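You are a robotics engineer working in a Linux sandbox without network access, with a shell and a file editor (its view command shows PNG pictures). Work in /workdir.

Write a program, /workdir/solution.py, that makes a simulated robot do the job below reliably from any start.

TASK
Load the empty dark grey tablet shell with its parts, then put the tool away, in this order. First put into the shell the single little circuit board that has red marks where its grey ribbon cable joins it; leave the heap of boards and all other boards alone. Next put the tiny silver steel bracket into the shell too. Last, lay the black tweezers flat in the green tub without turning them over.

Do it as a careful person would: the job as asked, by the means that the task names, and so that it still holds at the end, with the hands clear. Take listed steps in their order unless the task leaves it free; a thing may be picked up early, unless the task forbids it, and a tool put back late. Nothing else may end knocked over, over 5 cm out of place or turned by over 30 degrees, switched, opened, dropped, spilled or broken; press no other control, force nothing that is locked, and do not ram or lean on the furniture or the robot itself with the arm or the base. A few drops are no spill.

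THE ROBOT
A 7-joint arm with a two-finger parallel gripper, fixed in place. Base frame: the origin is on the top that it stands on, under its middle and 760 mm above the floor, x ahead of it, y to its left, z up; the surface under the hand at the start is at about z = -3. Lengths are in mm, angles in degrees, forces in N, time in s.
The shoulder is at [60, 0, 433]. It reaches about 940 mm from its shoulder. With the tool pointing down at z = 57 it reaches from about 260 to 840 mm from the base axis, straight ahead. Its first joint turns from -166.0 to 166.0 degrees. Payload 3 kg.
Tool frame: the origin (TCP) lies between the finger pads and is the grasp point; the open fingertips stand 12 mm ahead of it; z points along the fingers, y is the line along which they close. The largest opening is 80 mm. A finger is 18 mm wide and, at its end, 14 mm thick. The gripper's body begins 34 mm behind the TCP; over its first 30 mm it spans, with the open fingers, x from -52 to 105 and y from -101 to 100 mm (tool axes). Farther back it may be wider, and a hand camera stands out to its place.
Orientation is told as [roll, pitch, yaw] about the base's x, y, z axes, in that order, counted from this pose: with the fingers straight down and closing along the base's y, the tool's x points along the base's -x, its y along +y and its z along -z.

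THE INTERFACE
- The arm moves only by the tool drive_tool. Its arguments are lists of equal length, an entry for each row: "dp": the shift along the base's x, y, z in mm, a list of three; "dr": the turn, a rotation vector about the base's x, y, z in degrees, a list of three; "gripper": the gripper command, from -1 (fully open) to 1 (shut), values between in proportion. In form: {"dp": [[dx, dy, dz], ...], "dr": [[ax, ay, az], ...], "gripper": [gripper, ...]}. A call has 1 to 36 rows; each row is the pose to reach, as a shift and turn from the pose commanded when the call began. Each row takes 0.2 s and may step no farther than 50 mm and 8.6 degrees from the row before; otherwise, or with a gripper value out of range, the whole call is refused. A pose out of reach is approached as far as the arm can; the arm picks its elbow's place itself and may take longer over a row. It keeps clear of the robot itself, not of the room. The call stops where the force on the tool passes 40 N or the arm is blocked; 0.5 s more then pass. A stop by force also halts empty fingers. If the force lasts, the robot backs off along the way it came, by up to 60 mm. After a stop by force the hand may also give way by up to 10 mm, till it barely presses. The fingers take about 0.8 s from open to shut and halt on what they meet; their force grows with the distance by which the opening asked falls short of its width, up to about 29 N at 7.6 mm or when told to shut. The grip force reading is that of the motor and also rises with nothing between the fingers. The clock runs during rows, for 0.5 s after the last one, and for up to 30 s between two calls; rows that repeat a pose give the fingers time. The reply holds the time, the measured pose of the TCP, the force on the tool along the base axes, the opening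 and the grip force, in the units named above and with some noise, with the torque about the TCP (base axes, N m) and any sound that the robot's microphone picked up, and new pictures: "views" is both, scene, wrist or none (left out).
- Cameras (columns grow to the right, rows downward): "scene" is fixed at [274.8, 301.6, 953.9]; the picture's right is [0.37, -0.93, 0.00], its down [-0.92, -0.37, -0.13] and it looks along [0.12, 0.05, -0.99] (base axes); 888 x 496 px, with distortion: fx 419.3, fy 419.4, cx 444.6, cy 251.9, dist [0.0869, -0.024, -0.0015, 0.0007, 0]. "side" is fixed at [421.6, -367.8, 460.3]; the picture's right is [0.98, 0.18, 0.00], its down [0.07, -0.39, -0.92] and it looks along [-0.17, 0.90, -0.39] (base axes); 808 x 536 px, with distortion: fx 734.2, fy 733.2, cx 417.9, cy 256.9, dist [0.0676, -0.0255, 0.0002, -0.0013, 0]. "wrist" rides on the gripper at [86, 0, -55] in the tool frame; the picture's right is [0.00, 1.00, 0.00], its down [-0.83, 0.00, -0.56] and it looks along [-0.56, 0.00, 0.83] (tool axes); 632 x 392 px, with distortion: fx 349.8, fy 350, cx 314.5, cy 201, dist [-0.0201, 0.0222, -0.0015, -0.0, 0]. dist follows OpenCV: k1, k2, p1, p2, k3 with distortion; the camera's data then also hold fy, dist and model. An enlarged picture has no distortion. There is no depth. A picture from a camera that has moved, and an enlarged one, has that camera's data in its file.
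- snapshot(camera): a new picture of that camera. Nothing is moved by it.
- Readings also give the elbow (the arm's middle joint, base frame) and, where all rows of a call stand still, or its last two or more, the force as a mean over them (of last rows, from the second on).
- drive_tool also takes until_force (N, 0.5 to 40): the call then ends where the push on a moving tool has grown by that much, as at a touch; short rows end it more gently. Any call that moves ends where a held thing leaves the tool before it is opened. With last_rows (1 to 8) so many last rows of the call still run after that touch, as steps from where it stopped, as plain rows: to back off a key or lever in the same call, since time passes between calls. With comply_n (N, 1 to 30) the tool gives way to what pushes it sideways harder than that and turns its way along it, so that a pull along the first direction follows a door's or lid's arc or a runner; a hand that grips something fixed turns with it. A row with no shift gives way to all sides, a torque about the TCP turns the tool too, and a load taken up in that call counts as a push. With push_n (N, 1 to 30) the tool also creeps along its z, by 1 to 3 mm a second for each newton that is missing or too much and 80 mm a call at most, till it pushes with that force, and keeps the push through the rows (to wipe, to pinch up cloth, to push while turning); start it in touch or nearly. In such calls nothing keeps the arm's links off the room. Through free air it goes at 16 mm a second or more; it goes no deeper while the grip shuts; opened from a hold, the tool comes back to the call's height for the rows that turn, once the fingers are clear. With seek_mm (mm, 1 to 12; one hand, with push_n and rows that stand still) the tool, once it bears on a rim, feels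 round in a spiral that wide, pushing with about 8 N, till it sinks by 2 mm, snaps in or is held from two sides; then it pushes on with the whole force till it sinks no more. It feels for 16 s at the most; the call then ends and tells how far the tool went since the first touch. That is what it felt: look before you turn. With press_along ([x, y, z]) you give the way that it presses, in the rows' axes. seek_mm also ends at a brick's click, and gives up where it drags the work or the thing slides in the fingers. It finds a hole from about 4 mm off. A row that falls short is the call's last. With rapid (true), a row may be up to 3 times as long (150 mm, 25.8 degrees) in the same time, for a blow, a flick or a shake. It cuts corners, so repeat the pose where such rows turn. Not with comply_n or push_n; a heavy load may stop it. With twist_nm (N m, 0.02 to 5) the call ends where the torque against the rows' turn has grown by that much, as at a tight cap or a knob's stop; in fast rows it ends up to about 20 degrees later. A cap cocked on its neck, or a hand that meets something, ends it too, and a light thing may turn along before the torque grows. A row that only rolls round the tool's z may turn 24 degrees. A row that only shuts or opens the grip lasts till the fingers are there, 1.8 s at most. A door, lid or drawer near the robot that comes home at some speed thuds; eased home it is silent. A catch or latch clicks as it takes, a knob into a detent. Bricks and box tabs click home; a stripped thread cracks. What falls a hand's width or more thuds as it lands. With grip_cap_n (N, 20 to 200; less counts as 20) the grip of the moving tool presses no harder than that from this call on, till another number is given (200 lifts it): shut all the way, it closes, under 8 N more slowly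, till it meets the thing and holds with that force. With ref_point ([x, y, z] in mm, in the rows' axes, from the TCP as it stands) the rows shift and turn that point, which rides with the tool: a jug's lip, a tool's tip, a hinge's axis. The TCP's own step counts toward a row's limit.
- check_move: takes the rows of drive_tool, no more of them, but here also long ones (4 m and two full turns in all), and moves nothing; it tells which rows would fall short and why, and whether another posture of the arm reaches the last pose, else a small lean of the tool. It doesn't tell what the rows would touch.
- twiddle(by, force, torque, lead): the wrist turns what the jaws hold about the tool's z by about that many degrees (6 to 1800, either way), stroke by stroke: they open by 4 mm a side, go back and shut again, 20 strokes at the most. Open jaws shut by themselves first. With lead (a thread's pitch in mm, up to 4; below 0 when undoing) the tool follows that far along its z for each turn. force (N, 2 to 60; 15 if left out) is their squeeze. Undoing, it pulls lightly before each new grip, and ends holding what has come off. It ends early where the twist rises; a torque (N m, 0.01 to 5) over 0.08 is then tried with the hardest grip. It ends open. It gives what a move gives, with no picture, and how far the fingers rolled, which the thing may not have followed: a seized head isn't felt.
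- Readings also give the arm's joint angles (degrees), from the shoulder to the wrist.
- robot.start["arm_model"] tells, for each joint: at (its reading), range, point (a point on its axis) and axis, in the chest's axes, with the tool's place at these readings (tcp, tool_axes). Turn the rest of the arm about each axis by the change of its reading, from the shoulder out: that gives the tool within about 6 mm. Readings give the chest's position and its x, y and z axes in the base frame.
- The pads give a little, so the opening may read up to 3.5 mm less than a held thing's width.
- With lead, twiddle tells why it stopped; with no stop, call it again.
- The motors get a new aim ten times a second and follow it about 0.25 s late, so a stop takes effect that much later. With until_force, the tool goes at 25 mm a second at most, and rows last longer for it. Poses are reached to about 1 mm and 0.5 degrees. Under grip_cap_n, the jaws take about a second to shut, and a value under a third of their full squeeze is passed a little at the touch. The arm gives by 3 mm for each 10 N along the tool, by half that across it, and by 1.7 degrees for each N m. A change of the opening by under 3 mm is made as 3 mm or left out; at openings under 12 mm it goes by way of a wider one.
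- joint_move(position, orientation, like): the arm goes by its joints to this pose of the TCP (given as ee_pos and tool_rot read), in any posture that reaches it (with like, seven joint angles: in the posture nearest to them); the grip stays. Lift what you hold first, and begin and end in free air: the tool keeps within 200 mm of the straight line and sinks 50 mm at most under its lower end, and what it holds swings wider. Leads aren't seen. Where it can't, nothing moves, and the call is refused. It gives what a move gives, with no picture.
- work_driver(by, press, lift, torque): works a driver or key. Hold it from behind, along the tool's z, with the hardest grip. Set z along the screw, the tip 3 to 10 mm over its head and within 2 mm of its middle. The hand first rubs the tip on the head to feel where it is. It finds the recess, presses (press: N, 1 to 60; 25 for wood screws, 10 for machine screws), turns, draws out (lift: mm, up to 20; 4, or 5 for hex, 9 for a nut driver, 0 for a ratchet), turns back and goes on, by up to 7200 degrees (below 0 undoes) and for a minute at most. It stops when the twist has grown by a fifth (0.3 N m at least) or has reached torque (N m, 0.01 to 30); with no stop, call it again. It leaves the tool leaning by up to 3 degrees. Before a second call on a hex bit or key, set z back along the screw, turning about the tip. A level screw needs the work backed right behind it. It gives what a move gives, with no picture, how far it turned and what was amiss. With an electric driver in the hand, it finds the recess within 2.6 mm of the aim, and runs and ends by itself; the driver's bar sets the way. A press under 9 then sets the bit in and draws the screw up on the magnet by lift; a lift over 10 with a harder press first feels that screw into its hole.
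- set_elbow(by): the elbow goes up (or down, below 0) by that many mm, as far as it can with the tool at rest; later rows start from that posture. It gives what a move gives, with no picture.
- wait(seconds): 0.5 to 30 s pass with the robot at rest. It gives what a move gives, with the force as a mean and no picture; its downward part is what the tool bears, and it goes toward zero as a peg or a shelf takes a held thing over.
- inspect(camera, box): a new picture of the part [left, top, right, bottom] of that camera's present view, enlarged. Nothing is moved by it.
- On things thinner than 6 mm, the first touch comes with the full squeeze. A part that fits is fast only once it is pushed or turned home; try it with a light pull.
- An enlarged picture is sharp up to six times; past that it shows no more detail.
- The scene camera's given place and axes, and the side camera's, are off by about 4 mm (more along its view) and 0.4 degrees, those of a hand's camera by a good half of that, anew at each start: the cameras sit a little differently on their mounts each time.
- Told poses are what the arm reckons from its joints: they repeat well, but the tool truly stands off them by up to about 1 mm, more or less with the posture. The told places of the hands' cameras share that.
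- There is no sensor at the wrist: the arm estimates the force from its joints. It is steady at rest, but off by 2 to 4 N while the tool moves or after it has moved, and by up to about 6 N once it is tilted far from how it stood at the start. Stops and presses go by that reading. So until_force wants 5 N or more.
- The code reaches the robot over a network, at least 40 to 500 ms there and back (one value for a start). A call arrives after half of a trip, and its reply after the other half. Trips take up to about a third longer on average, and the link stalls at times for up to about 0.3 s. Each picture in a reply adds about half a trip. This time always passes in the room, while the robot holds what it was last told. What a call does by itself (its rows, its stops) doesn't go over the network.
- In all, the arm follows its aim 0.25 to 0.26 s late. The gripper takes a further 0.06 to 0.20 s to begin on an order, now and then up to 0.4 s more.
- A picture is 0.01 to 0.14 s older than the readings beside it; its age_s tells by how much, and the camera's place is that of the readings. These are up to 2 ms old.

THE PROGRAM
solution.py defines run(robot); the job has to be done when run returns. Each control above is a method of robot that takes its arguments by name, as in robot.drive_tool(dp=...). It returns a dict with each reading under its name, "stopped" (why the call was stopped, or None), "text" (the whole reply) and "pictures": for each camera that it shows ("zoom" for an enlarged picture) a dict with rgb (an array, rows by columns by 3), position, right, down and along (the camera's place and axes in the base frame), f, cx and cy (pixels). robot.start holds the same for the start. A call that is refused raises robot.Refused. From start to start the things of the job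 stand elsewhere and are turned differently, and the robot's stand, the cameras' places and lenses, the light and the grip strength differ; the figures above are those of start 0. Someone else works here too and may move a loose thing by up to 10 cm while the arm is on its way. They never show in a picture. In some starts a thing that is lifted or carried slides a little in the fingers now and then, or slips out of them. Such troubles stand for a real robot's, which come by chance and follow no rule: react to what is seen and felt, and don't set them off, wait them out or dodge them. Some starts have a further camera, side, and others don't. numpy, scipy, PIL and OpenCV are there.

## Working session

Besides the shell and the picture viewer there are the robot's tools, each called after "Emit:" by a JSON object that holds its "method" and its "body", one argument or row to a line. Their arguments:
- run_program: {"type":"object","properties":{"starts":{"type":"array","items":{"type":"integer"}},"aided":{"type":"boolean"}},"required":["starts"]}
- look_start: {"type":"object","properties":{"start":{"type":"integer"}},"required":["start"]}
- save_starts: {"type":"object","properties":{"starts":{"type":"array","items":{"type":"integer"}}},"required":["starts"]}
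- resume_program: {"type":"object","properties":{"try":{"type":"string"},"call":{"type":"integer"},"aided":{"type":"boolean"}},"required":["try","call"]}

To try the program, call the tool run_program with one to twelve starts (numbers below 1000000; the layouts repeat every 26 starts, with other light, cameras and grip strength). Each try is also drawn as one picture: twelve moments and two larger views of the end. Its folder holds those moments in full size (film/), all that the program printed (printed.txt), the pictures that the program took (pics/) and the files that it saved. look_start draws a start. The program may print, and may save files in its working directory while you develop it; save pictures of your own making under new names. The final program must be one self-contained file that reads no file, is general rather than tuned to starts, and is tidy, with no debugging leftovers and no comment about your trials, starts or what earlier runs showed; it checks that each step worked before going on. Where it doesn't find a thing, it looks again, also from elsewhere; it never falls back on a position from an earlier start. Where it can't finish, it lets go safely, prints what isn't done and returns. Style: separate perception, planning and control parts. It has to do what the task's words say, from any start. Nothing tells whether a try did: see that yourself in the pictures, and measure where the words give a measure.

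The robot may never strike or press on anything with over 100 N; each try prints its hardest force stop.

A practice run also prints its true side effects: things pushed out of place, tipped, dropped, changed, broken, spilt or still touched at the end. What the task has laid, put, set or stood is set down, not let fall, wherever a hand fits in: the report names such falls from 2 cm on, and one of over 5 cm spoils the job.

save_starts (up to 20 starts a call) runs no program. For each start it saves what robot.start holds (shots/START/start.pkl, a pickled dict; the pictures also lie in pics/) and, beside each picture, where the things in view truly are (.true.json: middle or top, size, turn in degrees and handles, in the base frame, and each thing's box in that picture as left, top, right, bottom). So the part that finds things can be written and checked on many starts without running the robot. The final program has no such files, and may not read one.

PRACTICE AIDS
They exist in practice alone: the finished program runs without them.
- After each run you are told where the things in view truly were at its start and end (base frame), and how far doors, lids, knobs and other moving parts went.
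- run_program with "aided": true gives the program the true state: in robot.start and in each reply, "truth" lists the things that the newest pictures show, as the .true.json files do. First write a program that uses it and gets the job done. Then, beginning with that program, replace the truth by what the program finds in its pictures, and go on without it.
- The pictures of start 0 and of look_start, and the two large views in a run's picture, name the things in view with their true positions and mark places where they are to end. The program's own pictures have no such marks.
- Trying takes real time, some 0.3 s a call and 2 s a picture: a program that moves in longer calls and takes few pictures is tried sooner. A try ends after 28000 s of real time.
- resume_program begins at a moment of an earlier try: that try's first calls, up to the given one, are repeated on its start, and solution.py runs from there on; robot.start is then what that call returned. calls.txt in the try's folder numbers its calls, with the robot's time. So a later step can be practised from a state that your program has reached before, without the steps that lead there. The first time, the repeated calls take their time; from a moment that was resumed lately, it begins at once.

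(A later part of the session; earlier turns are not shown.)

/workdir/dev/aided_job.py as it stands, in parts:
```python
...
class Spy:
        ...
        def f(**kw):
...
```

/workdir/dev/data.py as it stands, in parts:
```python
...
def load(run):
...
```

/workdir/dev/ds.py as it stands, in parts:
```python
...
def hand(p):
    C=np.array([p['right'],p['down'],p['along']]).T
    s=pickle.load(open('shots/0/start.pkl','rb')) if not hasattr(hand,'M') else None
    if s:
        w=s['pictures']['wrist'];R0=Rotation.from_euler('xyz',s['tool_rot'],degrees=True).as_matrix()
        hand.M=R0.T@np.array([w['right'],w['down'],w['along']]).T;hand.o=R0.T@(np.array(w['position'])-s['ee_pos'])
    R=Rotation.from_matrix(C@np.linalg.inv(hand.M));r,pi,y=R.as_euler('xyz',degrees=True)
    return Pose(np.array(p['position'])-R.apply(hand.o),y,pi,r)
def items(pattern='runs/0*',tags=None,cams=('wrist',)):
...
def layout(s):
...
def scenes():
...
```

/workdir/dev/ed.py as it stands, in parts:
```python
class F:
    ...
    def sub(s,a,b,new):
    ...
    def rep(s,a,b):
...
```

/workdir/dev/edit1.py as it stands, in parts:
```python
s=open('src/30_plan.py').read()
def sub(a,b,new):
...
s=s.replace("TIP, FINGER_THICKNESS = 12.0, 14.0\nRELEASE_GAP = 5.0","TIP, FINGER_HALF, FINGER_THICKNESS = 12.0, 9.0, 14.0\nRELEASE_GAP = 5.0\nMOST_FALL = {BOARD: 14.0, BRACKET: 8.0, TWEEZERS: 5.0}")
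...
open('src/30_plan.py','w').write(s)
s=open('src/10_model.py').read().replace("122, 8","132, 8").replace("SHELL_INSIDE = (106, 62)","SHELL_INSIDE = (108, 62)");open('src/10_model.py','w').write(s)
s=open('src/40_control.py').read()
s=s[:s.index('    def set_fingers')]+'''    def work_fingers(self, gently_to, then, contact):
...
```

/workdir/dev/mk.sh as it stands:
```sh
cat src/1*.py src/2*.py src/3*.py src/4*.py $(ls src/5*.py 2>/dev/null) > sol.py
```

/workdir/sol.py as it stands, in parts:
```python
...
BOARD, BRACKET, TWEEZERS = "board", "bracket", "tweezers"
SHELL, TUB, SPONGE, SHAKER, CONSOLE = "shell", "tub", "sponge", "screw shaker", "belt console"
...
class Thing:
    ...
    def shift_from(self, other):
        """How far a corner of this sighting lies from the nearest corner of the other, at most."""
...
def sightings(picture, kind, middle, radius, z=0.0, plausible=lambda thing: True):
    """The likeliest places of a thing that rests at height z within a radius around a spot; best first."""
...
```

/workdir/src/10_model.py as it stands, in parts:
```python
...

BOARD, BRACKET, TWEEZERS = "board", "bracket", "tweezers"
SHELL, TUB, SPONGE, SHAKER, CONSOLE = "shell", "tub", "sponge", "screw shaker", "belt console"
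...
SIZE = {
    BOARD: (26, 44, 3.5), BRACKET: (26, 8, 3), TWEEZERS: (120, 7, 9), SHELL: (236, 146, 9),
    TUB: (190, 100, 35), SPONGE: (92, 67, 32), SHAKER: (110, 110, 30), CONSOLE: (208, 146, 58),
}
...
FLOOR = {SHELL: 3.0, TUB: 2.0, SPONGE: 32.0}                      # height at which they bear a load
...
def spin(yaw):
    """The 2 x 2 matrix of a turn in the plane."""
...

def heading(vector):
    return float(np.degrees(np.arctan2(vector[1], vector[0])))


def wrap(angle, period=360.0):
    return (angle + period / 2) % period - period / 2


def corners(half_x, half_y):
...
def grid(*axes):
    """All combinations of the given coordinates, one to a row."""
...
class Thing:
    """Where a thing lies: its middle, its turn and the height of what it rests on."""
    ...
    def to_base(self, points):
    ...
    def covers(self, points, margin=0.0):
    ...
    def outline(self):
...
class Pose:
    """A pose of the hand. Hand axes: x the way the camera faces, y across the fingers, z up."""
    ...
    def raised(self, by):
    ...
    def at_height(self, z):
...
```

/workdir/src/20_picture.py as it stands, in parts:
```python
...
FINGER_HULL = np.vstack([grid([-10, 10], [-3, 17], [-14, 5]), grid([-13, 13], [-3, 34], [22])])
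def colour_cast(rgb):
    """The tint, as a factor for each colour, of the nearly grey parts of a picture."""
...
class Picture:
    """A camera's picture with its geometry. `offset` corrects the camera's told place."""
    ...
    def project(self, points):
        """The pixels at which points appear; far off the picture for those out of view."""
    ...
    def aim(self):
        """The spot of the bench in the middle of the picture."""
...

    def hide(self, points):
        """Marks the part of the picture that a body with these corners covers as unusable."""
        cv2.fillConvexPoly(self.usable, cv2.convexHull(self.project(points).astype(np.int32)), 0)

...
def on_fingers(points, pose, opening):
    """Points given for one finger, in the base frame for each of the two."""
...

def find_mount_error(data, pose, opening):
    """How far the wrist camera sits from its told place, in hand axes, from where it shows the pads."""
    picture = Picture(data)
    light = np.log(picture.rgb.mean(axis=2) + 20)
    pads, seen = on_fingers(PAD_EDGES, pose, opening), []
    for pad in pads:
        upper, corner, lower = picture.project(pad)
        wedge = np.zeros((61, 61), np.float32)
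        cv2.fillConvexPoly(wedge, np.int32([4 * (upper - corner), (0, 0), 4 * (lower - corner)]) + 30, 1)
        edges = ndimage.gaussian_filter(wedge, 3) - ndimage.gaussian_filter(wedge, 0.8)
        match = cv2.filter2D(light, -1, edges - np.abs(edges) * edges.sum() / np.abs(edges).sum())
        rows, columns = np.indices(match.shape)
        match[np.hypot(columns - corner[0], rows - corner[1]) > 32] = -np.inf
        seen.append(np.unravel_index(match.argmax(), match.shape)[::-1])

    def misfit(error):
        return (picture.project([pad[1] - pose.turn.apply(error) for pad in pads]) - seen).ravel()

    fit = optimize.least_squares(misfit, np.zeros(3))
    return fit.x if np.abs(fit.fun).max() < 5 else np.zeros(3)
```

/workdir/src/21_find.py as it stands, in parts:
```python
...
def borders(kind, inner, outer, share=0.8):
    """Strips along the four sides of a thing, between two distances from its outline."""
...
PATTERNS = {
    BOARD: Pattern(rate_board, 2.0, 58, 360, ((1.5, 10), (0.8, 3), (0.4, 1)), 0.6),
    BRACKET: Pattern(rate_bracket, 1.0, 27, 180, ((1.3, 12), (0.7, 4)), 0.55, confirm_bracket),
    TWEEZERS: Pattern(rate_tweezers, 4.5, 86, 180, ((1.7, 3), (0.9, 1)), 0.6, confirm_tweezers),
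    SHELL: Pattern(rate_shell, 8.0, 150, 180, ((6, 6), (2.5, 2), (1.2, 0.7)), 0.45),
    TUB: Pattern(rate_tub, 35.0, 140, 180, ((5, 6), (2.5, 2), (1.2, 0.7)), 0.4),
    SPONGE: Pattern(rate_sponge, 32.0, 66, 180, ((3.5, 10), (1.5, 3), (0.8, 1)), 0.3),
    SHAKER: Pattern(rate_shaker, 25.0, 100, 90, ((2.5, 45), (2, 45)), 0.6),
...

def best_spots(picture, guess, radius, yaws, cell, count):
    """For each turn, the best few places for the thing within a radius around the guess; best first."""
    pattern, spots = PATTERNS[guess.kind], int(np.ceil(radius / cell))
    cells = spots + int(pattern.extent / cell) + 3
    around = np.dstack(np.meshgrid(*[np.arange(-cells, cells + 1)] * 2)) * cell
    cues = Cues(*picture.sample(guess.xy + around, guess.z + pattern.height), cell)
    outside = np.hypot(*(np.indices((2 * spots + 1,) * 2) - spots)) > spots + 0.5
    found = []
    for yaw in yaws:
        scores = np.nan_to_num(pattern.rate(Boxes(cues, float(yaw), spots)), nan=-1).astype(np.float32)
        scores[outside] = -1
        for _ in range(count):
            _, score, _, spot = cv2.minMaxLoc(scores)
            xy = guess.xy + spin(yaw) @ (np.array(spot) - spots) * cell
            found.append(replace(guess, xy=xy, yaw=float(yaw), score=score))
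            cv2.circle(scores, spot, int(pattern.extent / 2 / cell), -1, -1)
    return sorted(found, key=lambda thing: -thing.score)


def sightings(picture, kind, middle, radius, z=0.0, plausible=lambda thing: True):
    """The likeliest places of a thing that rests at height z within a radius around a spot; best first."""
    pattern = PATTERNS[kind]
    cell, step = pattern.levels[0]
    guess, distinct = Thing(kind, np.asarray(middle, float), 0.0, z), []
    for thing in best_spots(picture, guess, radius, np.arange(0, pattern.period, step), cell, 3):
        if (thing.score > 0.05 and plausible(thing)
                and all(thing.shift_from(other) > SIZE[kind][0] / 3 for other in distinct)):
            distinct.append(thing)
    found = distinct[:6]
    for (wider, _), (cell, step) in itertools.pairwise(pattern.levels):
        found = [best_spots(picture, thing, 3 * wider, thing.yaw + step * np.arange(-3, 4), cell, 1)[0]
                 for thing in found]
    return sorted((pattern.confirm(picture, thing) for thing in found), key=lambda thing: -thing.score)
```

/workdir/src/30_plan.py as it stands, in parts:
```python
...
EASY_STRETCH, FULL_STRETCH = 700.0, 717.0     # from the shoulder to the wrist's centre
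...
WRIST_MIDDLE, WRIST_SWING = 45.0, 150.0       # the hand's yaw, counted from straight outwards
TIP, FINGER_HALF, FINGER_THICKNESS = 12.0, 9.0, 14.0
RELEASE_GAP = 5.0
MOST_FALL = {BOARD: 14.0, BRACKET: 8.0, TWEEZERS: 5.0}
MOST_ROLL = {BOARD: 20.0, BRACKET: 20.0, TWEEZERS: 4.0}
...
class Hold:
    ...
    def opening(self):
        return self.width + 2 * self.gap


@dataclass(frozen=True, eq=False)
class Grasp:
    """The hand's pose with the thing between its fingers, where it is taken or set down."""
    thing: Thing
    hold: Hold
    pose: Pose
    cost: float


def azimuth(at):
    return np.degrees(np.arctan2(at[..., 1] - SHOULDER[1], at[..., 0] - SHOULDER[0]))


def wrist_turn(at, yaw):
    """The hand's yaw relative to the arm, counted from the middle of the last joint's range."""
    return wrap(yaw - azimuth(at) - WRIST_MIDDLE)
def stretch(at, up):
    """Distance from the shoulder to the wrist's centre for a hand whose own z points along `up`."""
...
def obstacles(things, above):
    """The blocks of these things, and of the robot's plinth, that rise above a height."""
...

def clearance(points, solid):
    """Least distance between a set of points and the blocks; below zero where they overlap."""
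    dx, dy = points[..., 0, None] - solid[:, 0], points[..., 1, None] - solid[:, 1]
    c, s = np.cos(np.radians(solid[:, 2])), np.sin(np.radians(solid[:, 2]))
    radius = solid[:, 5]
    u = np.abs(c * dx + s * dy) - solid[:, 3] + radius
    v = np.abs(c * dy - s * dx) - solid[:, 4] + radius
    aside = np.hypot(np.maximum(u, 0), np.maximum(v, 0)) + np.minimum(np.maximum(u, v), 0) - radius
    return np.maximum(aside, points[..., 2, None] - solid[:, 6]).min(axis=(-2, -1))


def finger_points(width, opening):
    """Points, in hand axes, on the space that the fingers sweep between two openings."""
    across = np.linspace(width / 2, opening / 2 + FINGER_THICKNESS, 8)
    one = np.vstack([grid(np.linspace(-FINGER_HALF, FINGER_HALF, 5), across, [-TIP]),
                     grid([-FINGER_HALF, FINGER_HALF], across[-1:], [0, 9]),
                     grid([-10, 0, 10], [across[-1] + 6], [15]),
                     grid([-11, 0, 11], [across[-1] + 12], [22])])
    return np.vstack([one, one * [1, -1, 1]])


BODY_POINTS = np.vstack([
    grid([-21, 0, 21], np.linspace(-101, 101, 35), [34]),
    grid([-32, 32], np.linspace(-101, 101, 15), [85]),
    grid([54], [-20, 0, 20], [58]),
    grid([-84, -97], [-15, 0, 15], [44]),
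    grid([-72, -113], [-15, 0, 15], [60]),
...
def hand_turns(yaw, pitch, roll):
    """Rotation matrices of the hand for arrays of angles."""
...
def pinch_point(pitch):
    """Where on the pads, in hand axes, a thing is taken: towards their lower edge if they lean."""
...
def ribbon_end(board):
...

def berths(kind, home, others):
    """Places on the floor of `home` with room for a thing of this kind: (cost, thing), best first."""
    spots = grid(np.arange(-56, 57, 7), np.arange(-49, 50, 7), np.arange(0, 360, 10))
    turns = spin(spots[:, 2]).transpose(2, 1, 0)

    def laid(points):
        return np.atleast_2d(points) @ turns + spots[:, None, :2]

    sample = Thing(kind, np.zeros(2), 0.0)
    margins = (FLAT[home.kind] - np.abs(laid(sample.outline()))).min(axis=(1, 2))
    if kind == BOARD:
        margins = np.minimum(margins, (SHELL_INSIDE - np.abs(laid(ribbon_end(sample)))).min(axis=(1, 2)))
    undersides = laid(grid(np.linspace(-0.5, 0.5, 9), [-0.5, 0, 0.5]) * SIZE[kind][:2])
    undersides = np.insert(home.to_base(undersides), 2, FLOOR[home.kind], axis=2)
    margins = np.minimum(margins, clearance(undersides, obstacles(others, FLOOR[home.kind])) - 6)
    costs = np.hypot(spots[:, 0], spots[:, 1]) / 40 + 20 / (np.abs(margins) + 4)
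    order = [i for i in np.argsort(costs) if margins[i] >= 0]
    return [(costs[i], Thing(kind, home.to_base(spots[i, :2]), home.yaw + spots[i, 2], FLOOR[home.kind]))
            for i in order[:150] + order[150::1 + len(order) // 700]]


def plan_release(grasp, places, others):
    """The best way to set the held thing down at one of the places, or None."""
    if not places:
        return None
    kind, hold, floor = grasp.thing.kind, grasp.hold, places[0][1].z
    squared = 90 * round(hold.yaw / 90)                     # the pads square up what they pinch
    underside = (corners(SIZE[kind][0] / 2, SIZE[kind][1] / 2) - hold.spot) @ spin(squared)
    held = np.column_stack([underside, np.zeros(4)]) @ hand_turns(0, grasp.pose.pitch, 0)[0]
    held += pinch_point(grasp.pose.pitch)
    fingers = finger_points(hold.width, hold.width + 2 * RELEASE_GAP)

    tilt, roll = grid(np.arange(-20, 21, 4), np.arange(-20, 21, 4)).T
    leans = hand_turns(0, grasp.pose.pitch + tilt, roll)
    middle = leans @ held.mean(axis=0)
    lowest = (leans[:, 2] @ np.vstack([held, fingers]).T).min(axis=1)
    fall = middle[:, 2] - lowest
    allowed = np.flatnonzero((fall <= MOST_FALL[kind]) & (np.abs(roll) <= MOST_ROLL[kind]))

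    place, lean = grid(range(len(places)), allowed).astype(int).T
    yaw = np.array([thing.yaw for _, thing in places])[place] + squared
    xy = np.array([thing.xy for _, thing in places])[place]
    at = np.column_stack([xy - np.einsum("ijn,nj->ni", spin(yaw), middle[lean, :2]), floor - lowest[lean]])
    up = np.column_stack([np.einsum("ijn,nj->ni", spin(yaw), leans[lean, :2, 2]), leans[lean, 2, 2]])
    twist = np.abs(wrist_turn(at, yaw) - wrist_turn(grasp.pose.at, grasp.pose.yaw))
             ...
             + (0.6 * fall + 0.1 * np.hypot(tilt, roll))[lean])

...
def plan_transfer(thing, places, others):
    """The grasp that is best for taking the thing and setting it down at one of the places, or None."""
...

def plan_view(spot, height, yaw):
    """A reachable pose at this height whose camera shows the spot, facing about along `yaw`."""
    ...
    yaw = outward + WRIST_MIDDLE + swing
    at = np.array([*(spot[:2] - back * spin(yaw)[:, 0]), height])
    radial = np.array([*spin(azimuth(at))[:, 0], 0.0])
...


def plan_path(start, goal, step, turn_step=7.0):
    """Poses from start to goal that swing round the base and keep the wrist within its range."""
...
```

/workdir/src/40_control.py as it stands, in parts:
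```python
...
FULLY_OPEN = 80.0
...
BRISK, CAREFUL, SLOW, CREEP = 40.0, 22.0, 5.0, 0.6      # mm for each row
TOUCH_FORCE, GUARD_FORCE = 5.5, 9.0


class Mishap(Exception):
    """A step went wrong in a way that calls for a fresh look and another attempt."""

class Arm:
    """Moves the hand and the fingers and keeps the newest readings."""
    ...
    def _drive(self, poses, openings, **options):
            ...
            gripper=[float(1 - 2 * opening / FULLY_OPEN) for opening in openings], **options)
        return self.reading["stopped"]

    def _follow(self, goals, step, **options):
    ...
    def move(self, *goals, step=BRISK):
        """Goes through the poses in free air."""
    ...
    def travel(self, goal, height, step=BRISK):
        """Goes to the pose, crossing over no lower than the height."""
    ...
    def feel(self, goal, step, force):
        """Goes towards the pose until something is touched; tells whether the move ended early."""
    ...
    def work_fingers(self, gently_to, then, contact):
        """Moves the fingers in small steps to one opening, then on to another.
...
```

```bash
cd /workdir && grep -h -i "left" runs/*/printed.txt | head -8; grep -h "descend\|lower" runs/010_start32/printed.txt | head -24; cat runs/010_start32/calls.txt | head -5; ls runs/010_start32
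```

```text
39 carry 68.6 [41.0, -731.2, 125.5] [-3.3, 3.8, -115.0] Fz -0.8 w 0.0 26.2 q4,7 70.4 18.6 stopped in row 12: the held thing left the tool; the commanded pose is now the measured on ['heard: thud']
MISHAP stopped in row 12: the held thing left the tool; the commanded pose is now the measured one
15 lift 28.2 [270.6, 735.3, 114.0] [0.1, 0.2, 89.8] Fz 1.4 w 0.0 25.2 q4,7 61.4 -14.1 stopped in row 5: the held thing left the tool; the commanded pose is now the measured one 
MISHAP stopped in row 5: the held thing left the tool; the commanded pose is now the measured one
17 carry 26.4 [292.9, 553.8, 114.5] [0.0, 0.0, 116.6] Fz -0.2 w 23.7 0.2 q4,7 113.2 -39.4 stopped in row 5: the held thing left the tool; the commanded pose is now the measured one 
MISHAP stopped in row 5: the held thing left the tool; the commanded pose is now the measured one
35 over board 51.9 [191.4, 451.1, 79.2] [0.3, 0.1, 71.4] Fz 0.5 w 0.0 20.7 q4,7 138.1 5.9 stopped in row 1: the held thing left the tool; the commanded pose is now the measured one 
17 carry 30.3 [123.7, 418.9, 114.5] [0.1, 0.1, 112.2] Fz 0.1 w 6.4 0.0 q4,7 147.1 -54.4 stopped in row 16: the held thing left the tool; the commanded pose is now the measured on ['heard: thud']
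11 descend 16.6 [347.3, 599.1, 47.5] [-0.3, 0.1, 135.3] Fz 1.4 w 56.1 0.1 q4,7 92.7 -58.5  
12 descend 18.9 [347.6, 599.5, 39.6] [0.5, -0.1, 135.3] Fz 5.0 w 56.1 0.2 q4,7 91.2 -59.0  
13 descend 21.5 [347.4, 599.6, 39.3] [0.5, 0.0, 134.9] Fz 5.2 w 43.2 25.7 q4,7 91.1 -58.7  
19 lower 31.0 [191.4, 451.4, 80.2] [0.2, -0.2, 71.9] Fz 0.3 w 42.9 24.6 q4,7 138.2 5.6  
32 descend 54.5 [314.3, 602.0, 47.5] [-0.2, -0.2, 116.9] Fz 0.4 w 36.3 0.1 q4,7 95.9 -40.3  
33 descend 56.8 [314.1, 603.0, 40.2] [0.1, 0.2, 117.0] Fz 6.1 w 36.3 0.1 q4,7 94.6 -40.3  
34 descend 59.5 [314.4, 603.1, 40.1] [0.0, 0.2, 117.0] Fz 4.9 w 25.2 25.5 q4,7 94.6 -40.3  
40 lower 68.1 [146.4, 429.9, 59.7] [-0.3, 0.1, 152.2] Fz 0.1 w 24.9 24.7 q4,7 140.1 -44.6  
53 descend 93.6 [419.3, 525.6, 16.2] [0.0, 0.1, 152.1] Fz 2.6 w 20.4 0.1 q4,7 96.4 -79.3  
54 descend 96.5 [419.0, 525.7, 12.5] [0.0, 0.1, 152.1] Fz 1.8 w 20.4 0.0 q4,7 96.0 -79.3 stopped in row 11: the force on the tool changed by as much as was asked; the commanded po 
55 descend 97.4 [419.2, 525.9, 12.5] [0.0, 0.1, 152.1] Fz 1.3 w 20.4 0.1 q4,7 96.0 -79.3  
56 descend 100.0 [419.2, 525.9, 12.5] [0.0, 0.1, 152.1] Fz 1.5 w 1.2 27.1 q4,7 96.0 -79.3  
62 lower 110.3 [307.2, 335.1, 58.4] [0.3, -0.1, 44.8] Fz 0.4 w 1.2 27.0 q4,7 146.0 5.7  
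1 0.2 s inspect
2 0.5 s inspect
3 4.0 s drive_tool
4 4.2 s snapshot
5 6.8 s drive_tool
calls.txt
film
film.png
log.pkl
pics
printed.txt
solution.py
```

```bash
cd /workdir && cat > dev/t1.py <<'E'
from ds import *
import time
cv2.setNumThreads(1)
o=[]
for l,P,T in scenes():
    t0=time.time();t=T[TWEEZERS]
    S=sightings(P,TWEEZERS,T[TUB].xy,420,0,lambda x:280<np.linalg.norm(x.xy)<1000)
    r=[i for i,s in enumerate(S) if s.shift_from(t)<30]
    o.append(f"{l['name'][4:]}:{r[0] if r else '-'}({S[r[0]].score if r else 0:.2f}/{max([s.score for i,s in enumerate(S) if i not in r]+[0]):.2f})")
print(' '.join(o),time.time()-t0)
E
python3 dev/t1.py
```

```text
0:-(0.00/0.62) 1:0(0.82/0.43) 2:0(0.64/0.47) 3:0(0.75/0.53) 4:-(0.00/0.55) 5:0(0.94/0.59) 6:-(0.00/0.65) 7:0(0.79/0.57) 8:0(0.73/0.47) 9:0(0.80/0.52) 10:0(0.91/0.62) 11:-(0.00/0.44) 12:0(0.80/0.70) 13:0(0.95/0.56) 14:0(0.86/0.61) 15:0(0.77/0.47) 16:0(0.67/0.47) 17:0(0.84/0.67) 18:0(0.82/0.59) 19:0(0.68/0.67) 20:0(0.95/0.64) 21:0(0.64/0.47) 22:0(0.90/0.51) 23:-(0.00/0.52) 24:0(0.83/0.56) 25:0(0.86/0.56) 2.6069390773773193
```

```bash
cd /workdir && cat > src/22_bench.py <<'E'


STRAY = 130.0                 # how far from its last place a thing is looked for in one picture
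WORK_AREA = (280.0, 1100.0)   # distances from the robot's base


class Bench:
    """What is known of the bench: the latest sighting of each kind of thing."""

    def __init__(self, overview):
        self.known = {}
        self.middle = overview.aim()
        for kind in (TUB, SHELL, CONSOLE, SPONGE, SHAKER, TWEEZERS):
            self.spot(overview, kind, self.middle, 420 if TUB in self.known else 700)
            self.middle = self.guess(TUB).xy

    def others(self, kind):
        return [thing for thing in self.known.values() if thing.kind != kind]

    def guess(self, kind):
        """The thing as last seen. Small parts not seen yet are first looked for on the sponge."""
        if kind in (BOARD, BRACKET) and kind not in self.known and SPONGE in self.known:
            return replace(self.known[SPONGE], kind=kind, z=FLOOR[SPONGE])
        return self.known.get(kind, Thing(kind, self.middle, 0.0))

    def support(self, thing):
        """The larger thing on or in which this one lies, or None."""
        margin = 3 if thing.kind in PARTS else 20
        larger = (other for other in self.others(thing.kind) if other.kind not in PARTS)
        return next((other for other in larger if other.covers(thing.xy, margin)), None)

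    def candidates(self, picture, kind, middle, radius):
        """Convincing sightings within a radius of a spot, best first."""
        def resting_on(support):
            return lambda thing: (self.support(thing) is support
                                  and WORK_AREA[0] < np.linalg.norm(thing.xy) < WORK_AREA[1])

        if kind == BRACKET and BOARD in self.known:
            for part in board_hulls(self.known[BOARD]):
                picture.hide(part)
        found = sightings(picture, kind, middle, radius, 0.0, resting_on(None))
        for support in self.others(kind) if kind in PARTS else ():
            extent = np.hypot(*SIZE[support.kind][:2]) / 2
            if support.kind in FLOOR and distance(support.xy, middle) < radius:
                on_top = sightings(picture, kind, support.xy, extent, FLOOR[support.kind], resting_on(support))
                found += [replace(thing, score=thing.score + PLAIN_GROUND_BONUS) for thing in on_top]
        return best_first(thing for thing in found if thing.score >= PATTERNS[kind].enough)

    def spot(self, picture, kind, middle, radius):
        """Notes the best sighting, if there is one, and returns it."""
        found = self.candidates(picture, kind, middle, radius)
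        if not found:
            return None
        self.known[kind] = found[0]
        return found[0]

    def update(self, picture, wanted):
        """Looks for a thing around its expected place, and renews what is known of its neighbours."""
        found = None
        for kind in (TUB, SHELL, SPONGE, SHAKER, BOARD, BRACKET, TWEEZERS):
            last = self.guess(kind)
            if kind == wanted.kind:
                found = self.spot(picture, kind, wanted.xy, STRAY)
            elif kind in (BOARD, BRACKET):
                if wanted.kind in (BOARD, BRACKET) and distance(last.xy, wanted.xy) < STRAY:
                    self.spot(picture, kind, last.xy, STRAY / 2)
            elif kind in self.known and kind != TWEEZERS and picture.frames(last):
                self.spot(picture, kind, last.xy, STRAY)
        return found

    def has_moved(self, picture, kind):
        """Whether a picture that may show only part of the thing has it clearly elsewhere."""
        last = self.known[kind]
        found = sightings(picture, kind, last.xy, STRAY, last.z)
        cell, step = PATTERNS[kind].levels[-1]
        here = best_spots(picture, last, 5, last.yaw + step * np.arange(-2, 3), cell, 1)[0]
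        return bool(found) and found[0].score > max(here.score, 0.15) + 0.15
E
cat > src/50_job.py <<'E'
class Eyes:
    """Takes pictures and frees them of each camera's tint and of the wrist camera's mounting error."""

    def __init__(self, robot, arm):
        self.robot, self.arm = robot, arm
        scene, wrist = (robot.start["pictures"][camera] for camera in ("scene", "wrist"))
        self.overview = Picture(scene, colour_cast(scene["rgb"]))
        self.cast = colour_cast(wrist["rgb"])
        self.mount_error = find_mount_error(wrist, arm.pose, arm.width)

    def look(self):
        pose = self.arm.pose
        data = self.robot.snapshot(camera="wrist")["pictures"]["wrist"]
        picture = Picture(data, self.cast, pose.turn.apply(self.mount_error))
        for finger in on_fingers(FINGER_HULL, pose, self.arm.width):
            picture.hide(finger)
        return picture


# ======================================================================================
# The job
# ======================================================================================

STEPS = ((BOARD, SHELL), (BRACKET, SHELL), (TWEEZERS, TUB))
ATTEMPTS = 7
CLEAR_HEIGHT, WIDE_HEIGHT, SURVEY_HEIGHT = 135.0, 220.0, 270.0


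class Job:
    def __init__(self, robot):
        self.arm = Arm(robot)
        self.eyes = Eyes(robot, self.arm)
        self.bench = Bench(self.eyes.overview)
        self.held = None

    def view(self, thing, height, quarter_turns=0):
        self.arm.travel(plan_view(thing, height, quarter_turns), min(height, WIDE_HEIGHT))
        return self.eyes.look()

    def leads(self, kind):
        """Where the thing may be: its last place, then whatever looks like it in a sweep of the bench."""
        last = self.bench.guess(kind)
        yield last
        for xy in plan_sweep(last.xy, self.bench.middle):
            picture = self.view(Thing(kind, xy, 0.0), SURVEY_HEIGHT)
            if kind in (BOARD, BRACKET):
                self.bench.spot(picture, SPONGE, xy, 2 * STRAY)
            yield from self.bench.candidates(picture, kind, xy, 2 * STRAY)[:2]

    def locate(self, kind):
        """Finds the thing and measures its place from near by."""
        height = CLEAR_HEIGHT if kind in PARTS else WIDE_HEIGHT
        for lead in self.leads(kind):
            for quarter_turns in (0, 1, -1):
                thing = self.bench.update(self.view(lead, height, quarter_turns), lead)
                if thing and distance(thing.xy, lead.xy) < 45:
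                    return thing
                lead = thing or lead
        raise Impasse(f"the {kind} can't be found")

    def plan(self, kind, home):
        others = self.bench.others(kind)
        grasp = plan_transfer(self.bench.known[kind], berths(kind, self.bench.known[home], others), others)
        if grasp is None:
            raise Impasse(f"there is no way to take the {kind}")
        return grasp

    def take(self, grasp):
        """Pinches the thing, after a last look that it is still there."""
        kind, arm = grasp.thing.kind, self.arm
        arm.travel(grasp.pose.raised(75), CLEAR_HEIGHT)
        seen = self.bench.spot(self.eyes.look(), kind, grasp.thing.xy, STRAY)
        if seen and seen.shift_from(grasp.thing) > 8:
            raise Mishap("it has moved")
        if seen:
            grasp = grasp.following(seen)
        arm.pinch(grasp)
        if not grasp.hold.fits(arm.width):
            arm.unhand(grasp.hold)
            raise Mishap("the fingers missed it")
        self.held = grasp
        arm.move(arm.pose.raised(9), step=SLOW)

    def deliver(self, home):
        """Carries the held thing to its home and sets it down there."""
        grasp, arm = self.held, self.arm
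        kind = grasp.thing.kind
        others = self.bench.others(kind)
        release = plan_release(grasp, berths(kind, self.bench.known[home], others), others)
        if release is None:
            self.put_back()
            raise Mishap(f"the {home} can't be reached with this grip")
        arm.move(*plan_carry(arm.pose, grasp, release, others), step=CAREFUL)
        picture = self.eyes.look()
        picture.hide(arm.pose.turn.apply(hanging(grasp)) + arm.pose.at)
        if self.bench.has_moved(picture, home):
            raise Mishap(f"the {home} has moved")
        self.set_down(release)

    def set_down(self, release):
        self.arm.lower(release.pose)
        self.held, self.bench.known[release.thing.kind] = None, release.thing
        self.arm.unhand(release.hold)

    def put_back(self):
        grasp = self.held
        self.arm.move(*plan_carry(self.arm.pose, grasp, grasp, self.bench.others(grasp.thing.kind)), step=CAREFUL)
        self.set_down(grasp)

    def take_stock(self):
        """After a mishap: notes where a thing that is no longer in the fingers was lost."""
        if self.held and not self.arm.still_holds():
            kind = self.held.thing.kind
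            self.bench.known[kind] = replace(self.held.thing, xy=self.arm.pose.at[:2], z=0.0)
            self.arm.unhand(self.held.hold)
            self.held = None

    def put(self, kind, home):
        """Works until the thing is seen lying in its home."""
        for _ in range(ATTEMPTS):
            try:
                self.take_stock()
                container = self.locate(home)
                if not self.held:
                    if lies_in(self.locate(kind), container):
                        return
                    self.take(self.plan(kind, home))
                self.deliver(home)
            except Mishap as mishap:
                print(f"Another attempt for the {kind}: {mishap}")
        raise Impasse(f"the {kind} won't go into the {home}")

    def finish(self):
        """Leaves the hand empty and clear of everything."""
        self.take_stock()
        if self.held:
            self.put_back()
        self.arm.move(self.arm.pose.at_height(WIDE_HEIGHT))


def run(robot):
    job, to_do = Job(robot), list(STEPS)
    try:
        while to_do:
            job.put(*to_do[0])
            to_do.pop(0)
    except Impasse as impasse:
        print(f"Stopping: {impasse}.")
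    job.finish()
    for kind, home in to_do:
        print(f"Not done: the {kind} is not in the {home}.")
    if not to_do:
        print("Done: board and bracket are in the shell, and the tweezers lie in the tub.")
E
cat > dev/e.py <<'E'
import sys;sys.path.insert(0,'dev')
from ed import F
with F('src/10_model.py') as f:
    f.rep('BOARD, BRACKET, TWEEZERS = "board"','PARTS = BOARD, BRACKET, TWEEZERS = "board"')
    f.sub('def heading','def wrap','''def distance(a, b):
    return float(np.linalg.norm(np.subtract(a, b)))


''')
with F('src/20_picture.py') as f:
    f.rep('    def hide(self','''    def frames(self, thing):
        """Whether the whole top of the thing is within the picture's borders."""
        pixels = self.project(np.insert(thing.outline(), 2, thing.z + SIZE[thing.kind][2], axis=1))
        return bool(np.all((pixels > 0) & (pixels < self.usable.shape[::-1])))

    def hide(self''')
    f.rep('def find_mount_error','''def board_hulls(board):
    """The corners of a board and of its ribbon, which hangs down to the bench from a raised one."""
    heights = np.maximum(board.z + np.repeat([2, -4, -18], 2), 4)
    return (np.insert(board.to_base(corners(14, 23)), 2, board.z + 2, axis=1),
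            np.column_stack([board.to_base(grid([13, 80, 148], [-6, 6])), heights]))


def find_mount_error''')
with F('src/21_find.py') as f:
    f.rep('def best_spots(','''PLAIN_GROUND_BONUS = 0.15      # for parts on the sponge, in the shell or in the tub, where nothing resembles them


def best_first(things):
    return sorted(things, key=lambda thing: -thing.score)


def best_spots(''').rep('}\n\n\nPLAIN','}\nPLAIN')
    f.rep('return sorted(found, key=lambda thing: -thing.score)','return best_first(found)')
    f.rep('return sorted((pattern.confirm(picture, thing) for thing in found), key=lambda thing: -thing.score)','return best_first(pattern.confirm(picture, thing) for thing in found)')
    f.rep('(1.2, 0.7)), 0.4),','(1.2, 0.7)), 0.55),').rep('(0.8, 1)), 0.3),','(0.8, 1)), 0.35),')
with F('src/30_plan.py') as f:
    f.rep('''        return self.width + 2 * self.gap
''','''        return self.width + 2 * self.gap

    def fits(self, width):
        """Whether fingers that stopped at this opening have the thing as planned."""
        return max(EMPTY, self.width - 4) < width < self.width + 3
''')
    f.rep('RELEASE_GAP = 5.0\n','''EMPTY = 0.5                                   # an opening below this holds nothing
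RELEASE_GAP = 5.0
CARRY_HEIGHT, LITTER_HEIGHT = 40.0, 12.0      # of a carried thing's underside; of unnoticed things
''')
    f.rep('''    pose: Pose
    cost: float
''','''    pose: Pose
    cost: float

    def following(self, thing):
        """The same grasp for a slightly different sighting of the thing."""
        turn = wrap(thing.yaw - self.thing.yaw, 180)
        xy = thing.xy + spin(turn) @ (self.pose.at[:2] - self.thing.xy)
        pose = replace(self.pose, at=np.append(xy, self.pose.at[2]), yaw=self.pose.yaw + turn)
        return replace(self, thing=thing, pose=pose)
''')
    f.sub('def clearance','def finger_points','''def beside(points, solid):
    """Level distance from each point to each block; below zero over or in it."""
    dx, dy = points[..., 0, None] - solid[:, 0], points[..., 1, None] - solid[:, 1]
    c, s = np.cos(np.radians(solid[:, 2])), np.sin(np.radians(solid[:, 2]))
    radius = solid[:, 5]
    u = np.abs(c * dx + s * dy) - solid[:, 3] + radius
    v = np.abs(c * dy - s * dx) - solid[:, 4] + radius
    return np.hypot(np.maximum(u, 0), np.maximum(v, 0)) + np.minimum(np.maximum(u, v), 0) - radius


def clearance(points, solid):
    """Least distance between a set of points and the blocks; below zero where they overlap."""
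    return np.maximum(beside(points, solid), points[..., 2, None] - solid[:, 6]).min(axis=(-2, -1))


''')
    f.rep('def berths(','''def lies_in(thing, home):
    """Whether the thing is wholly within its home and off the rim."""
    return home.covers(thing.outline(), -3) and (thing.kind != BOARD or home.covers(ribbon_end(thing)))


def berths(''')
    f.rep('def plan_release(','''def in_hand(grasp, points):
    """Points given in the held thing's axes, in those of the hand. The pads square up what they pinch."""
    turn = hand_turns(90 * round(grasp.hold.yaw / 90), grasp.pose.pitch, 0)[0]
    return (points - np.append(grasp.hold.spot, 0)) @ turn + pinch_point(grasp.pose.pitch)


def hanging(grasp):
    """The underside of a lifted thing in hand axes. A ribbon droops, and so do tweezers held off centre."""
    kind, spot = grasp.thing.kind, grasp.hold.spot[0]
    points = grid(np.linspace(-0.5, 0.5, 9), [-0.5, 0.5], [0]) * SIZE[kind]
    if kind == BOARD:
        x = np.arange(20, 141, 12)
        points = np.vstack([points, np.column_stack([x, 0 * x, np.interp(x, [13, 75, 135], [0, -26, -60])])])
    if kind == TWEEZERS:
        slope = np.interp(spot, [-60, -25, -5, 25], [-0.2, 0, 0, 0.45])
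        points[:, 2] = np.minimum(0, slope * (points[:, 0] - spot))
    return in_hand(grasp, points)


def plan_release(''')
    f.sub('    squared = 90 * round','    fingers = finger_points(hold.width, hold.width + 2','''    held = in_hand(grasp, grid([-0.5, 0.5], [-0.5, 0.5], [0]) * SIZE[kind])
''')
    f.rep('[place] + squared','[place] + 90 * round(hold.yaw / 90)')
    f.sub('def plan_view','    at = np.array([*(spot[:2] - back','''def plan_sweep(first, middle):
    """Spots from which views cover the bench around its middle, those near `first` first."""
    spots = [first + step for step in grid(range(-3, 4), range(-3, 4)) * 230]
    near = [xy for xy in spots if distance(xy, middle) < 430 and 330 < np.linalg.norm(xy) < 980]
    return sorted(near, key=lambda xy: distance(xy, first))


def plan_view(thing, height, quarter_turns):
    """A reachable pose at this height whose camera shows the thing over one of its corners."""
    spot = np.append(thing.xy, thing.z)
    back = 0.55 * (height - thing.z + 55) - 86
    outward = azimuth(spot)
    swing = wrap(thing.yaw + 45 - outward, 90) + 90 * quarter_turns - WRIST_MIDDLE
    yaw = outward + WRIST_MIDDLE + np.clip(swing, 10 - WRIST_SWING, WRIST_SWING - 10)
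''')
    f.s+='''

def skim(path, load, hand, solid):
    """The path, leant and raised just enough to be in reach and clear; and how high that puts the load."""
    points = np.vstack([load, hand])

    def heights(pose, leans):
        turns = hand_turns(pose.yaw, *leans.T)
        placed = points @ turns.transpose(0, 2, 1) + np.append(pose.at[:2], 0)
        tops = np.where(beside(placed, solid) < 9, solid[:, 6], LITTER_HEIGHT).max(axis=2)
        z = np.maximum((tops + 5 - placed[..., 2]).max(axis=1), CARRY_HEIGHT + TIP)
        return z, stretch(np.column_stack([np.tile(pose.at[:2], (len(z), 1)), z]), turns[:, :, 2])

    changes, chosen = grid(np.arange(-30, 31, 5), np.arange(-30, 31, 5)), []
    for pose in path:
        leans = changes + (pose.pitch, pose.roll)
        z, length = heights(pose, leans)
        cost = z + (changes ** 2).sum(axis=1) / 60 + 30 * np.maximum(length - FULL_STRETCH + 3, 0)
        chosen.append(leans[cost.argmin()])
    leans = ndimage.uniform_filter1d(np.array(chosen), 3, axis=0, mode="nearest")
    z = ndimage.maximum_filter1d([heights(pose, lean[None])[0][0] for pose, lean in zip(path, leans)], 3)
    z = np.minimum(np.maximum.accumulate(z), np.maximum.accumulate(z[::-1])[::-1])
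    return [Pose(np.append(pose.at[:2], height), pose.yaw, *lean) for pose, height, lean in zip(path, z, leans)]


def plan_carry(start, grasp, release, others):
    """Poses that take the held thing to above its place, kept low so that it can never fall far."""
    start, goal = start.at_height(0), release.pose.at_height(0)
    hand = np.vstack([finger_points(grasp.hold.width, grasp.hold.width)[::3], BODY_POINTS[::3]])
    ways = []
    for via in (start, replace(goal, at=start.at), replace(start, at=goal.at)):
        if abs(wrist_turn(via.at, via.yaw)) <= WRIST_SWING + 5:
            path = plan_path(start, via, 15) + plan_path(via, goal, 15)
            ways.append(skim(path, hanging(grasp), hand, obstacles(others, 0)))

    def risk(way):
        excess = np.array([pose.at[2] for pose in way]) - CARRY_HEIGHT - TIP
        arriving = np.array([distance(pose.at[:2], goal.at[:2]) < 140 for pose in way])
        return np.sum(3 + excess * (1 + 4 * arriving))

    return min(ways, key=risk)
'''
    f.rep('; and how high that puts the load."""','."""')
with F('src/40_control.py') as f:
    f.s='\n\n'+f.s.lstrip()
    f.rep('class Arm:','''class Impasse(Exception):
    """A step can't be done."""


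class Arm:''')
    f.rep('''        return self.reading["stopped"]
''','''        stopped = self.reading["stopped"]
        if stopped and "left the tool" in stopped:
            raise Mishap("it slipped")
        return stopped
''')
    f.s=f.s.rstrip()+'''

    def pinch(self, grasp):
        """Comes down around the thing and shuts the fingers on it."""
        pose, self.opening = grasp.pose, grasp.hold.opening
        self.move(pose.raised(45), pose.raised(42), step=CAREFUL)
        if self.feel(pose.raised(4), SLOW, GUARD_FORCE):
            raise Mishap("something is in the fingers' way")
        if grasp.thing.z == FLOOR[SPONGE]:
            self.feel(pose.raised(-SPONGE_DEPTH), 1.5, SPONGE_FORCE)
        else:
            self.feel(pose.raised(-8), CREEP, TOUCH_FORCE)
            self.move(self.pose.raised(0.5))
        self.work_fingers(grasp.hold.width - 3, 0, grasp.hold.width)

    def still_holds(self):
        self.reading = self.robot.wait(seconds=1)
        return self.width > EMPTY

    def lower(self, pose):
        """Brings the held thing down until it rests."""
        if self.width <= EMPTY:
            raise Mishap("it slipped")
        if self.feel(pose.raised(5), SLOW, GUARD_FORCE) and self.pose.at[2] > pose.at[2] + 25:
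            raise Mishap("something is in the way")
        self.feel(pose.raised(-8), CREEP, TOUCH_FORCE)
        self.move(self.pose.raised(1))

    def unhand(self, hold):
        """Opens the fingers a little and draws them up off the thing."""
        opening = hold.width + 2 * RELEASE_GAP
        self.work_fingers(opening, opening, hold.width)
        self.move(self.pose.raised(15), step=SLOW)
        self.move(self.pose.raised(35), step=CAREFUL)
        self.opening = FULLY_OPEN


'''
    f.rep('TOUCH_FORCE, GUARD_FORCE = 5.5, 9.0\n','''TOUCH_FORCE, GUARD_FORCE = 5.5, 9.0
SPONGE_DEPTH, SPONGE_FORCE = 7.0, 12.0                  # the tips dent the sponge, for a deep grip
''')
with F('src/30_plan.py') as f:f.s='\n\n'+f.s.lstrip()
with F('src/21_find.py') as f:f.s='\n'+f.s.lstrip()
E
python3 dev/e.py; bash dev/mk.sh
cat > dev/plan_all.py <<'E'
from ds import *
import time
for s in map(int,sys.argv[1:]) if sys.argv[1:] else range(26):
    T=layout(s);o=f'{s:2d} ';t0=time.time();tc=0
    for k,h in((BOARD,SHELL),(BRACKET,SHELL),(TWEEZERS,TUB)):
        ot=[x for x in T.values() if x.kind!=k];pl=berths(k,T[h],ot);g=plan_transfer(T[k],pl,ot)
        if not g:o+='| NONE ';continue
        r=plan_release(g,pl,ot);T[k]=r.thing;t1=time.time();w=plan_carry(g.pose,g,r,ot);tc+=time.time()-t1
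        zs=[p.at[2]-12 for p in w];zh=[p.at[2]-12 for p in w if T[h].covers(p.at[:2],20)];st=max(stretch(p.at,p.turn.apply([0,0,1])) for p in w)
        o+=f'| {g.hold.spot[0]},{g.hold.spot[1]} {g.pose.pitch:.0f},{g.pose.roll:.0f}>{r.pose.pitch:.0f},{r.pose.roll:.0f} n{len(w)} z{max(zs):.0f}/{max(zh):.0f} L{max(np.hypot(p.pitch,p.roll) for p in w):.0f}'+(f' S{st:.0f} ' if st>716 else ' ')
    print(o,round(time.time()-t0),round(tc))
E
python3 dev/plan_all.py
```

```text
 0 | 2,0 0,0>0,0 n23 z43/40 L16 | 0,0 0,0>0,0 n15 z40/40 L0 | -5,0 0,0>0,0 n15 z40/40 L0  9 4
 1 | 0,-15.5 16,-4>28,0 n43 z68/40 L37 | 0,0 -24,0>-20,0 n18 z40/40 L24 | -5,0 0,0>0,0 n14 z40/40 L0  12 4
 2 | 0,15.5 0,0>0,0 n31 z46/40 L15 | 0,0 0,0>0,0 n14 z40/40 L0 | -5,0 0,0>0,0 n14 z40/40 L0  9 3
 3 | NONE | 0,0 -24,0>-24,0 n17 z40/40 L24 | NONE  6 2
 4 | 2,0 0,0>0,0 n23 z43/41 L15 | 0,0 0,0>0,0 n15 z40/40 L0 | -5,0 0,0>0,0 n21 z40/40 L0  8 5
 5 | 8,0 0,0>0,0 n23 z44/40 L18 | 0,0 0,0>0,0 n19 z40/40 L0 | -5,0 0,0>0,0 n20 z40/40 L0  11 5
 6 | 2,0 0,0>0,0 n28 z42/40 L16 | 0,0 0,0>0,0 n20 z40/40 L0 | -5,0 0,0>0,0 n19 z40/40 L0  13 5
 7 | 8,0 0,0>0,0 n28 z44/41 L15 | 0,0 0,0>0,0 n19 z40/40 L0 | -5,0 0,0>0,0 n19 z40/40 L0  14 5
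 8 | -5,0 0,0>0,0 n26 z41/40 L15 | 0,0 0,0>0,0 n19 z40/40 L0 | -35,0 12,0>12,0 n36 z43/41 L17  12 4
 9 | 2,0 0,0>0,0 n25 z42/41 L16 | 0,0 0,0>0,0 n17 z40/40 L0 | 25,0 -4,-8>-4,0 n23 z49/49 L30  5 2
10 | -2,0 0,0>0,0 n22 z42/40 L15 | 0,0 0,0>0,0 n16 z40/40 L0 | -5,0 0,0>0,0 n19 z40/40 L0  8 3
11 | 0,15.5 0,0>0,0 n35 z47/44 L18 | 0,0 0,0>0,0 n18 z40/40 L0 | 5,0 0,0>0,0 n17 z75/44 L8  10 4
12 | 0,15.5 -4,0>-4,0 n39 z49/40 L21 | 0,0 -4,0>-8,0 n22 z40/40 L8 | -5,0 0,0>0,0 n15 z40/40 L0  11 4
13 | 2,0 0,0>0,0 n32 z42/40 L16 | 0,0 0,0>0,0 n22 z40/40 L0 | -5,0 0,0>0,0 n11 z40/40 L0  7 3
14 | 2,0 0,0>0,0 n25 z42/40 L19 | 0,0 0,0>0,0 n19 z40/40 L0 | -5,0 0,0>0,0 n19 z40/40 L0  8 4
15 | 2,0 0,0>0,0 n25 z44/40 L16 | 0,0 0,0>0,0 n20 z40/40 L0 | 25,0 12,0>12,0 n17 z58/58 L26  8 3
16 | 2,0 0,0>0,0 n27 z42/40 L16 | 0,0 0,0>0,0 n23 z40/40 L0 | -5,0 0,0>0,0 n15 z40/40 L0  9 4
17 | 2,0 0,0>0,0 n29 z43/40 L15 | 0,0 0,0>0,0 n22 z40/40 L0 | -5,0 0,0>0,0 n20 z40/40 L0  8 4
18 | 0,15.5 0,0>0,0 n25 z44/44 L15 | 0,0 0,0>0,0 n19 z40/40 L0 | -5,0 0,0>0,0 n21 z40/40 L0  13 5
19 | 0,-15.5 0,0>0,0 n26 z44/40 L16 | 0,0 0,0>0,0 n21 z40/40 L0 | -5,0 0,0>0,0 n30 z40/40 L0  14 5
20 | 2,0 0,0>0,0 n32 z42/40 L16 | 0,0 0,0>0,0 n22 z40/40 L0 | -52,0 -24,-12>-20,0 n22 z45/45 L34  7 4
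21 | 5,0 0,0>0,0 n23 z43/43 L16 | 0,0 0,0>0,0 n16 z40/40 L0 | -5,0 0,0>0,0 n16 z40/40 L0  7 3
22 | 8,0 0,0>0,0 n20 z44/42 L17 | 0,0 0,0>0,0 n18 z40/40 L0 | -45,0 0,0>0,0 n23 z41/41 L10  7 2
23 | 2,0 -8,0>-12,0 n39 z65/42 L26 | 0,0 8,0>12,0 n19 z40/40 L12 | 25,0 0,0>0,0 n17 z51/51 L23  10 3
24 | 2,0 0,0>0,0 n26 z43/42 L16 | 0,0 0,0>0,0 n17 z40/40 L0 | 45,0 -28,-12>-24,0 n30 z57/57 L50  4 2
25 | 5,0 4,0>-16,-4 n40 z67/42 L17 | 0,0 12,-4>24,0 n17 z40/40 L24 | 5,0 0,0>0,0 n17 z49/49 L10  11 3
```

```bash
cd /workdir && cat > dev/spy.py <<'E'


import pickle,time,sys,traceback
NAMES={'returned board':(BOARD,0),'steel bracket':(BRACKET,0),'tweezers':(TWEEZERS,180),'tablet shell':(SHELL,90),'green pass tub inside':(TUB,90),'screw shaker':(SHAKER,0)}
def _tag():
    f=sys._getframe(2);o=[];k=None
    while f:
        if isinstance(f.f_locals.get('self'),(Job,Arm)) and f.f_code.co_name[0]!='_':
            o.append(f.f_code.co_name);k=k or f.f_locals.get('kind')
        f=f.f_back
    return '.'.join(x for x in o[::-1] if x not in('put','move'))+' '+str(k)
class Spy:
    def __init__(s,robot):
        s.r=robot;s.start=robot.start;s.Refused=robot.Refused;s.T={};s.log=[];s.tag='start';s.n=0;s.w=80;s.src=None;s.note('start',robot.start)
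    def note(s,name,r):
        seen=[]
        for t in r.get('truth',[]):
            if t['name'] in NAMES:
                k,o=NAMES[t['name']];c=t.get('centre',t.get('top'));seen.append(k)
                z=t['foot_top_z'][0] if k in(BOARD,BRACKET) else 0
                if k==TWEEZERS:z=c[2]-4
                new=Thing(k,np.array(c[:2]),t['yaw']+o,z,t.get('tilt',0))
                if k in s.T and (new.shift_from(s.T[k])>2.5 or abs(new.z-s.T[k].z)>2):print('   TRUTH',show(new),'by',round(new.shift_from(s.T[k])))
                s.T[k]=new
        if BOARD in s.T and SPONGE not in s.T:b=s.T[BOARD];s.T[SPONGE]=Thing(SPONGE,b.to_base([0,-20]),b.yaw+90)
        for cam,p in r.get('pictures',{}).items():
            s.log.append(dict(n=s.n,cam=cam,tag=s.tag,seen=seen,pic={k:v for k,v in p.items() if k!='rgb'},T={k:(*t.xy,t.yaw,t.z,t.score) for k,t in s.T.items()},width=s.w,src=s.src or cam,found=[]))
        if 'ee_pos' in r and name!='snapshot':
            s.w=r['width']
            print(s.n,s.tag,r['time'],np.round(r['ee_pos'],1).tolist(),np.round(r['tool_rot']).astype(int).tolist(),'Fz',r['wrist_force'][2],'w',r['width'],r['grasp_force'],'q',round(r['joint angles'][3]),round(r['joint angles'][6]),(r['stopped'] or '')[:60],[l for l in r['text'].split('\n') if 'sound' in l or 'short' in l or 'heard' in l] or '')
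    def __getattr__(s,name):
        def f(**kw):
            s.n+=1;s.src=kw.get('camera');s.tag=_tag()
            r=getattr(s.r,name)(**kw);s.note(name,r);return r
        return f
def show(t):return f'{t.kind} {t.xy.round(1)} yaw {wrap(t.yaw):.0f} z {t.z} s {t.score:.2f}'
_run=run
def run(robot):
    R=Spy(robot);cand=Bench.candidates
    def candidates(self,picture,kind,*a):
        found=cand(self,picture,kind,*a);t=R.T.get(kind)
        R.log[-1]['found']+=[(x.kind,*x.xy,x.yaw,x.z,x.score) for x in found[:1]]
        print('   SEEN',R.n,show(found[0]) if found else kind+' NONE',*(['err',round(distance(found[0].xy,t.xy) if kind==SHAKER else found[0].shift_from(t),1)] if found and t else []),[round(float(x.score),2) for x in found[1:3]] or '')
        return found
    Bench.candidates=candidates
    def logged(name):
        g=globals()[name]
        def f(*a):
            r=g(*a)
            if r and sys._getframe(1).f_code.co_name!='plan_transfer':print('   PLAN',name,r.hold.spot,r.hold.yaw,r.hold.gap,r.pose.at.round(1),round(wrap(r.pose.yaw)),r.pose.pitch,r.pose.roll,'cost',round(r.cost,1),show(r.thing))
            return r
        globals()[name]=f
    logged('plan_transfer');logged('plan_release')
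    try:_run(R)
    except Exception:print('CRASH',traceback.format_exc())
    R.snapshot(camera='scene')
    print('CPU',round(time.process_time()))
    pickle.dump(R.log,open('log.pkl','wb'))
    print('\n'*3+' '*3000)
E
cat > dev/dev.sh <<'E'
bash dev/mk.sh; cat sol.py dev/spy.py > solution.py; python3 -c "import solution"
E
bash dev/dev.sh
```

```text
(no output)
```

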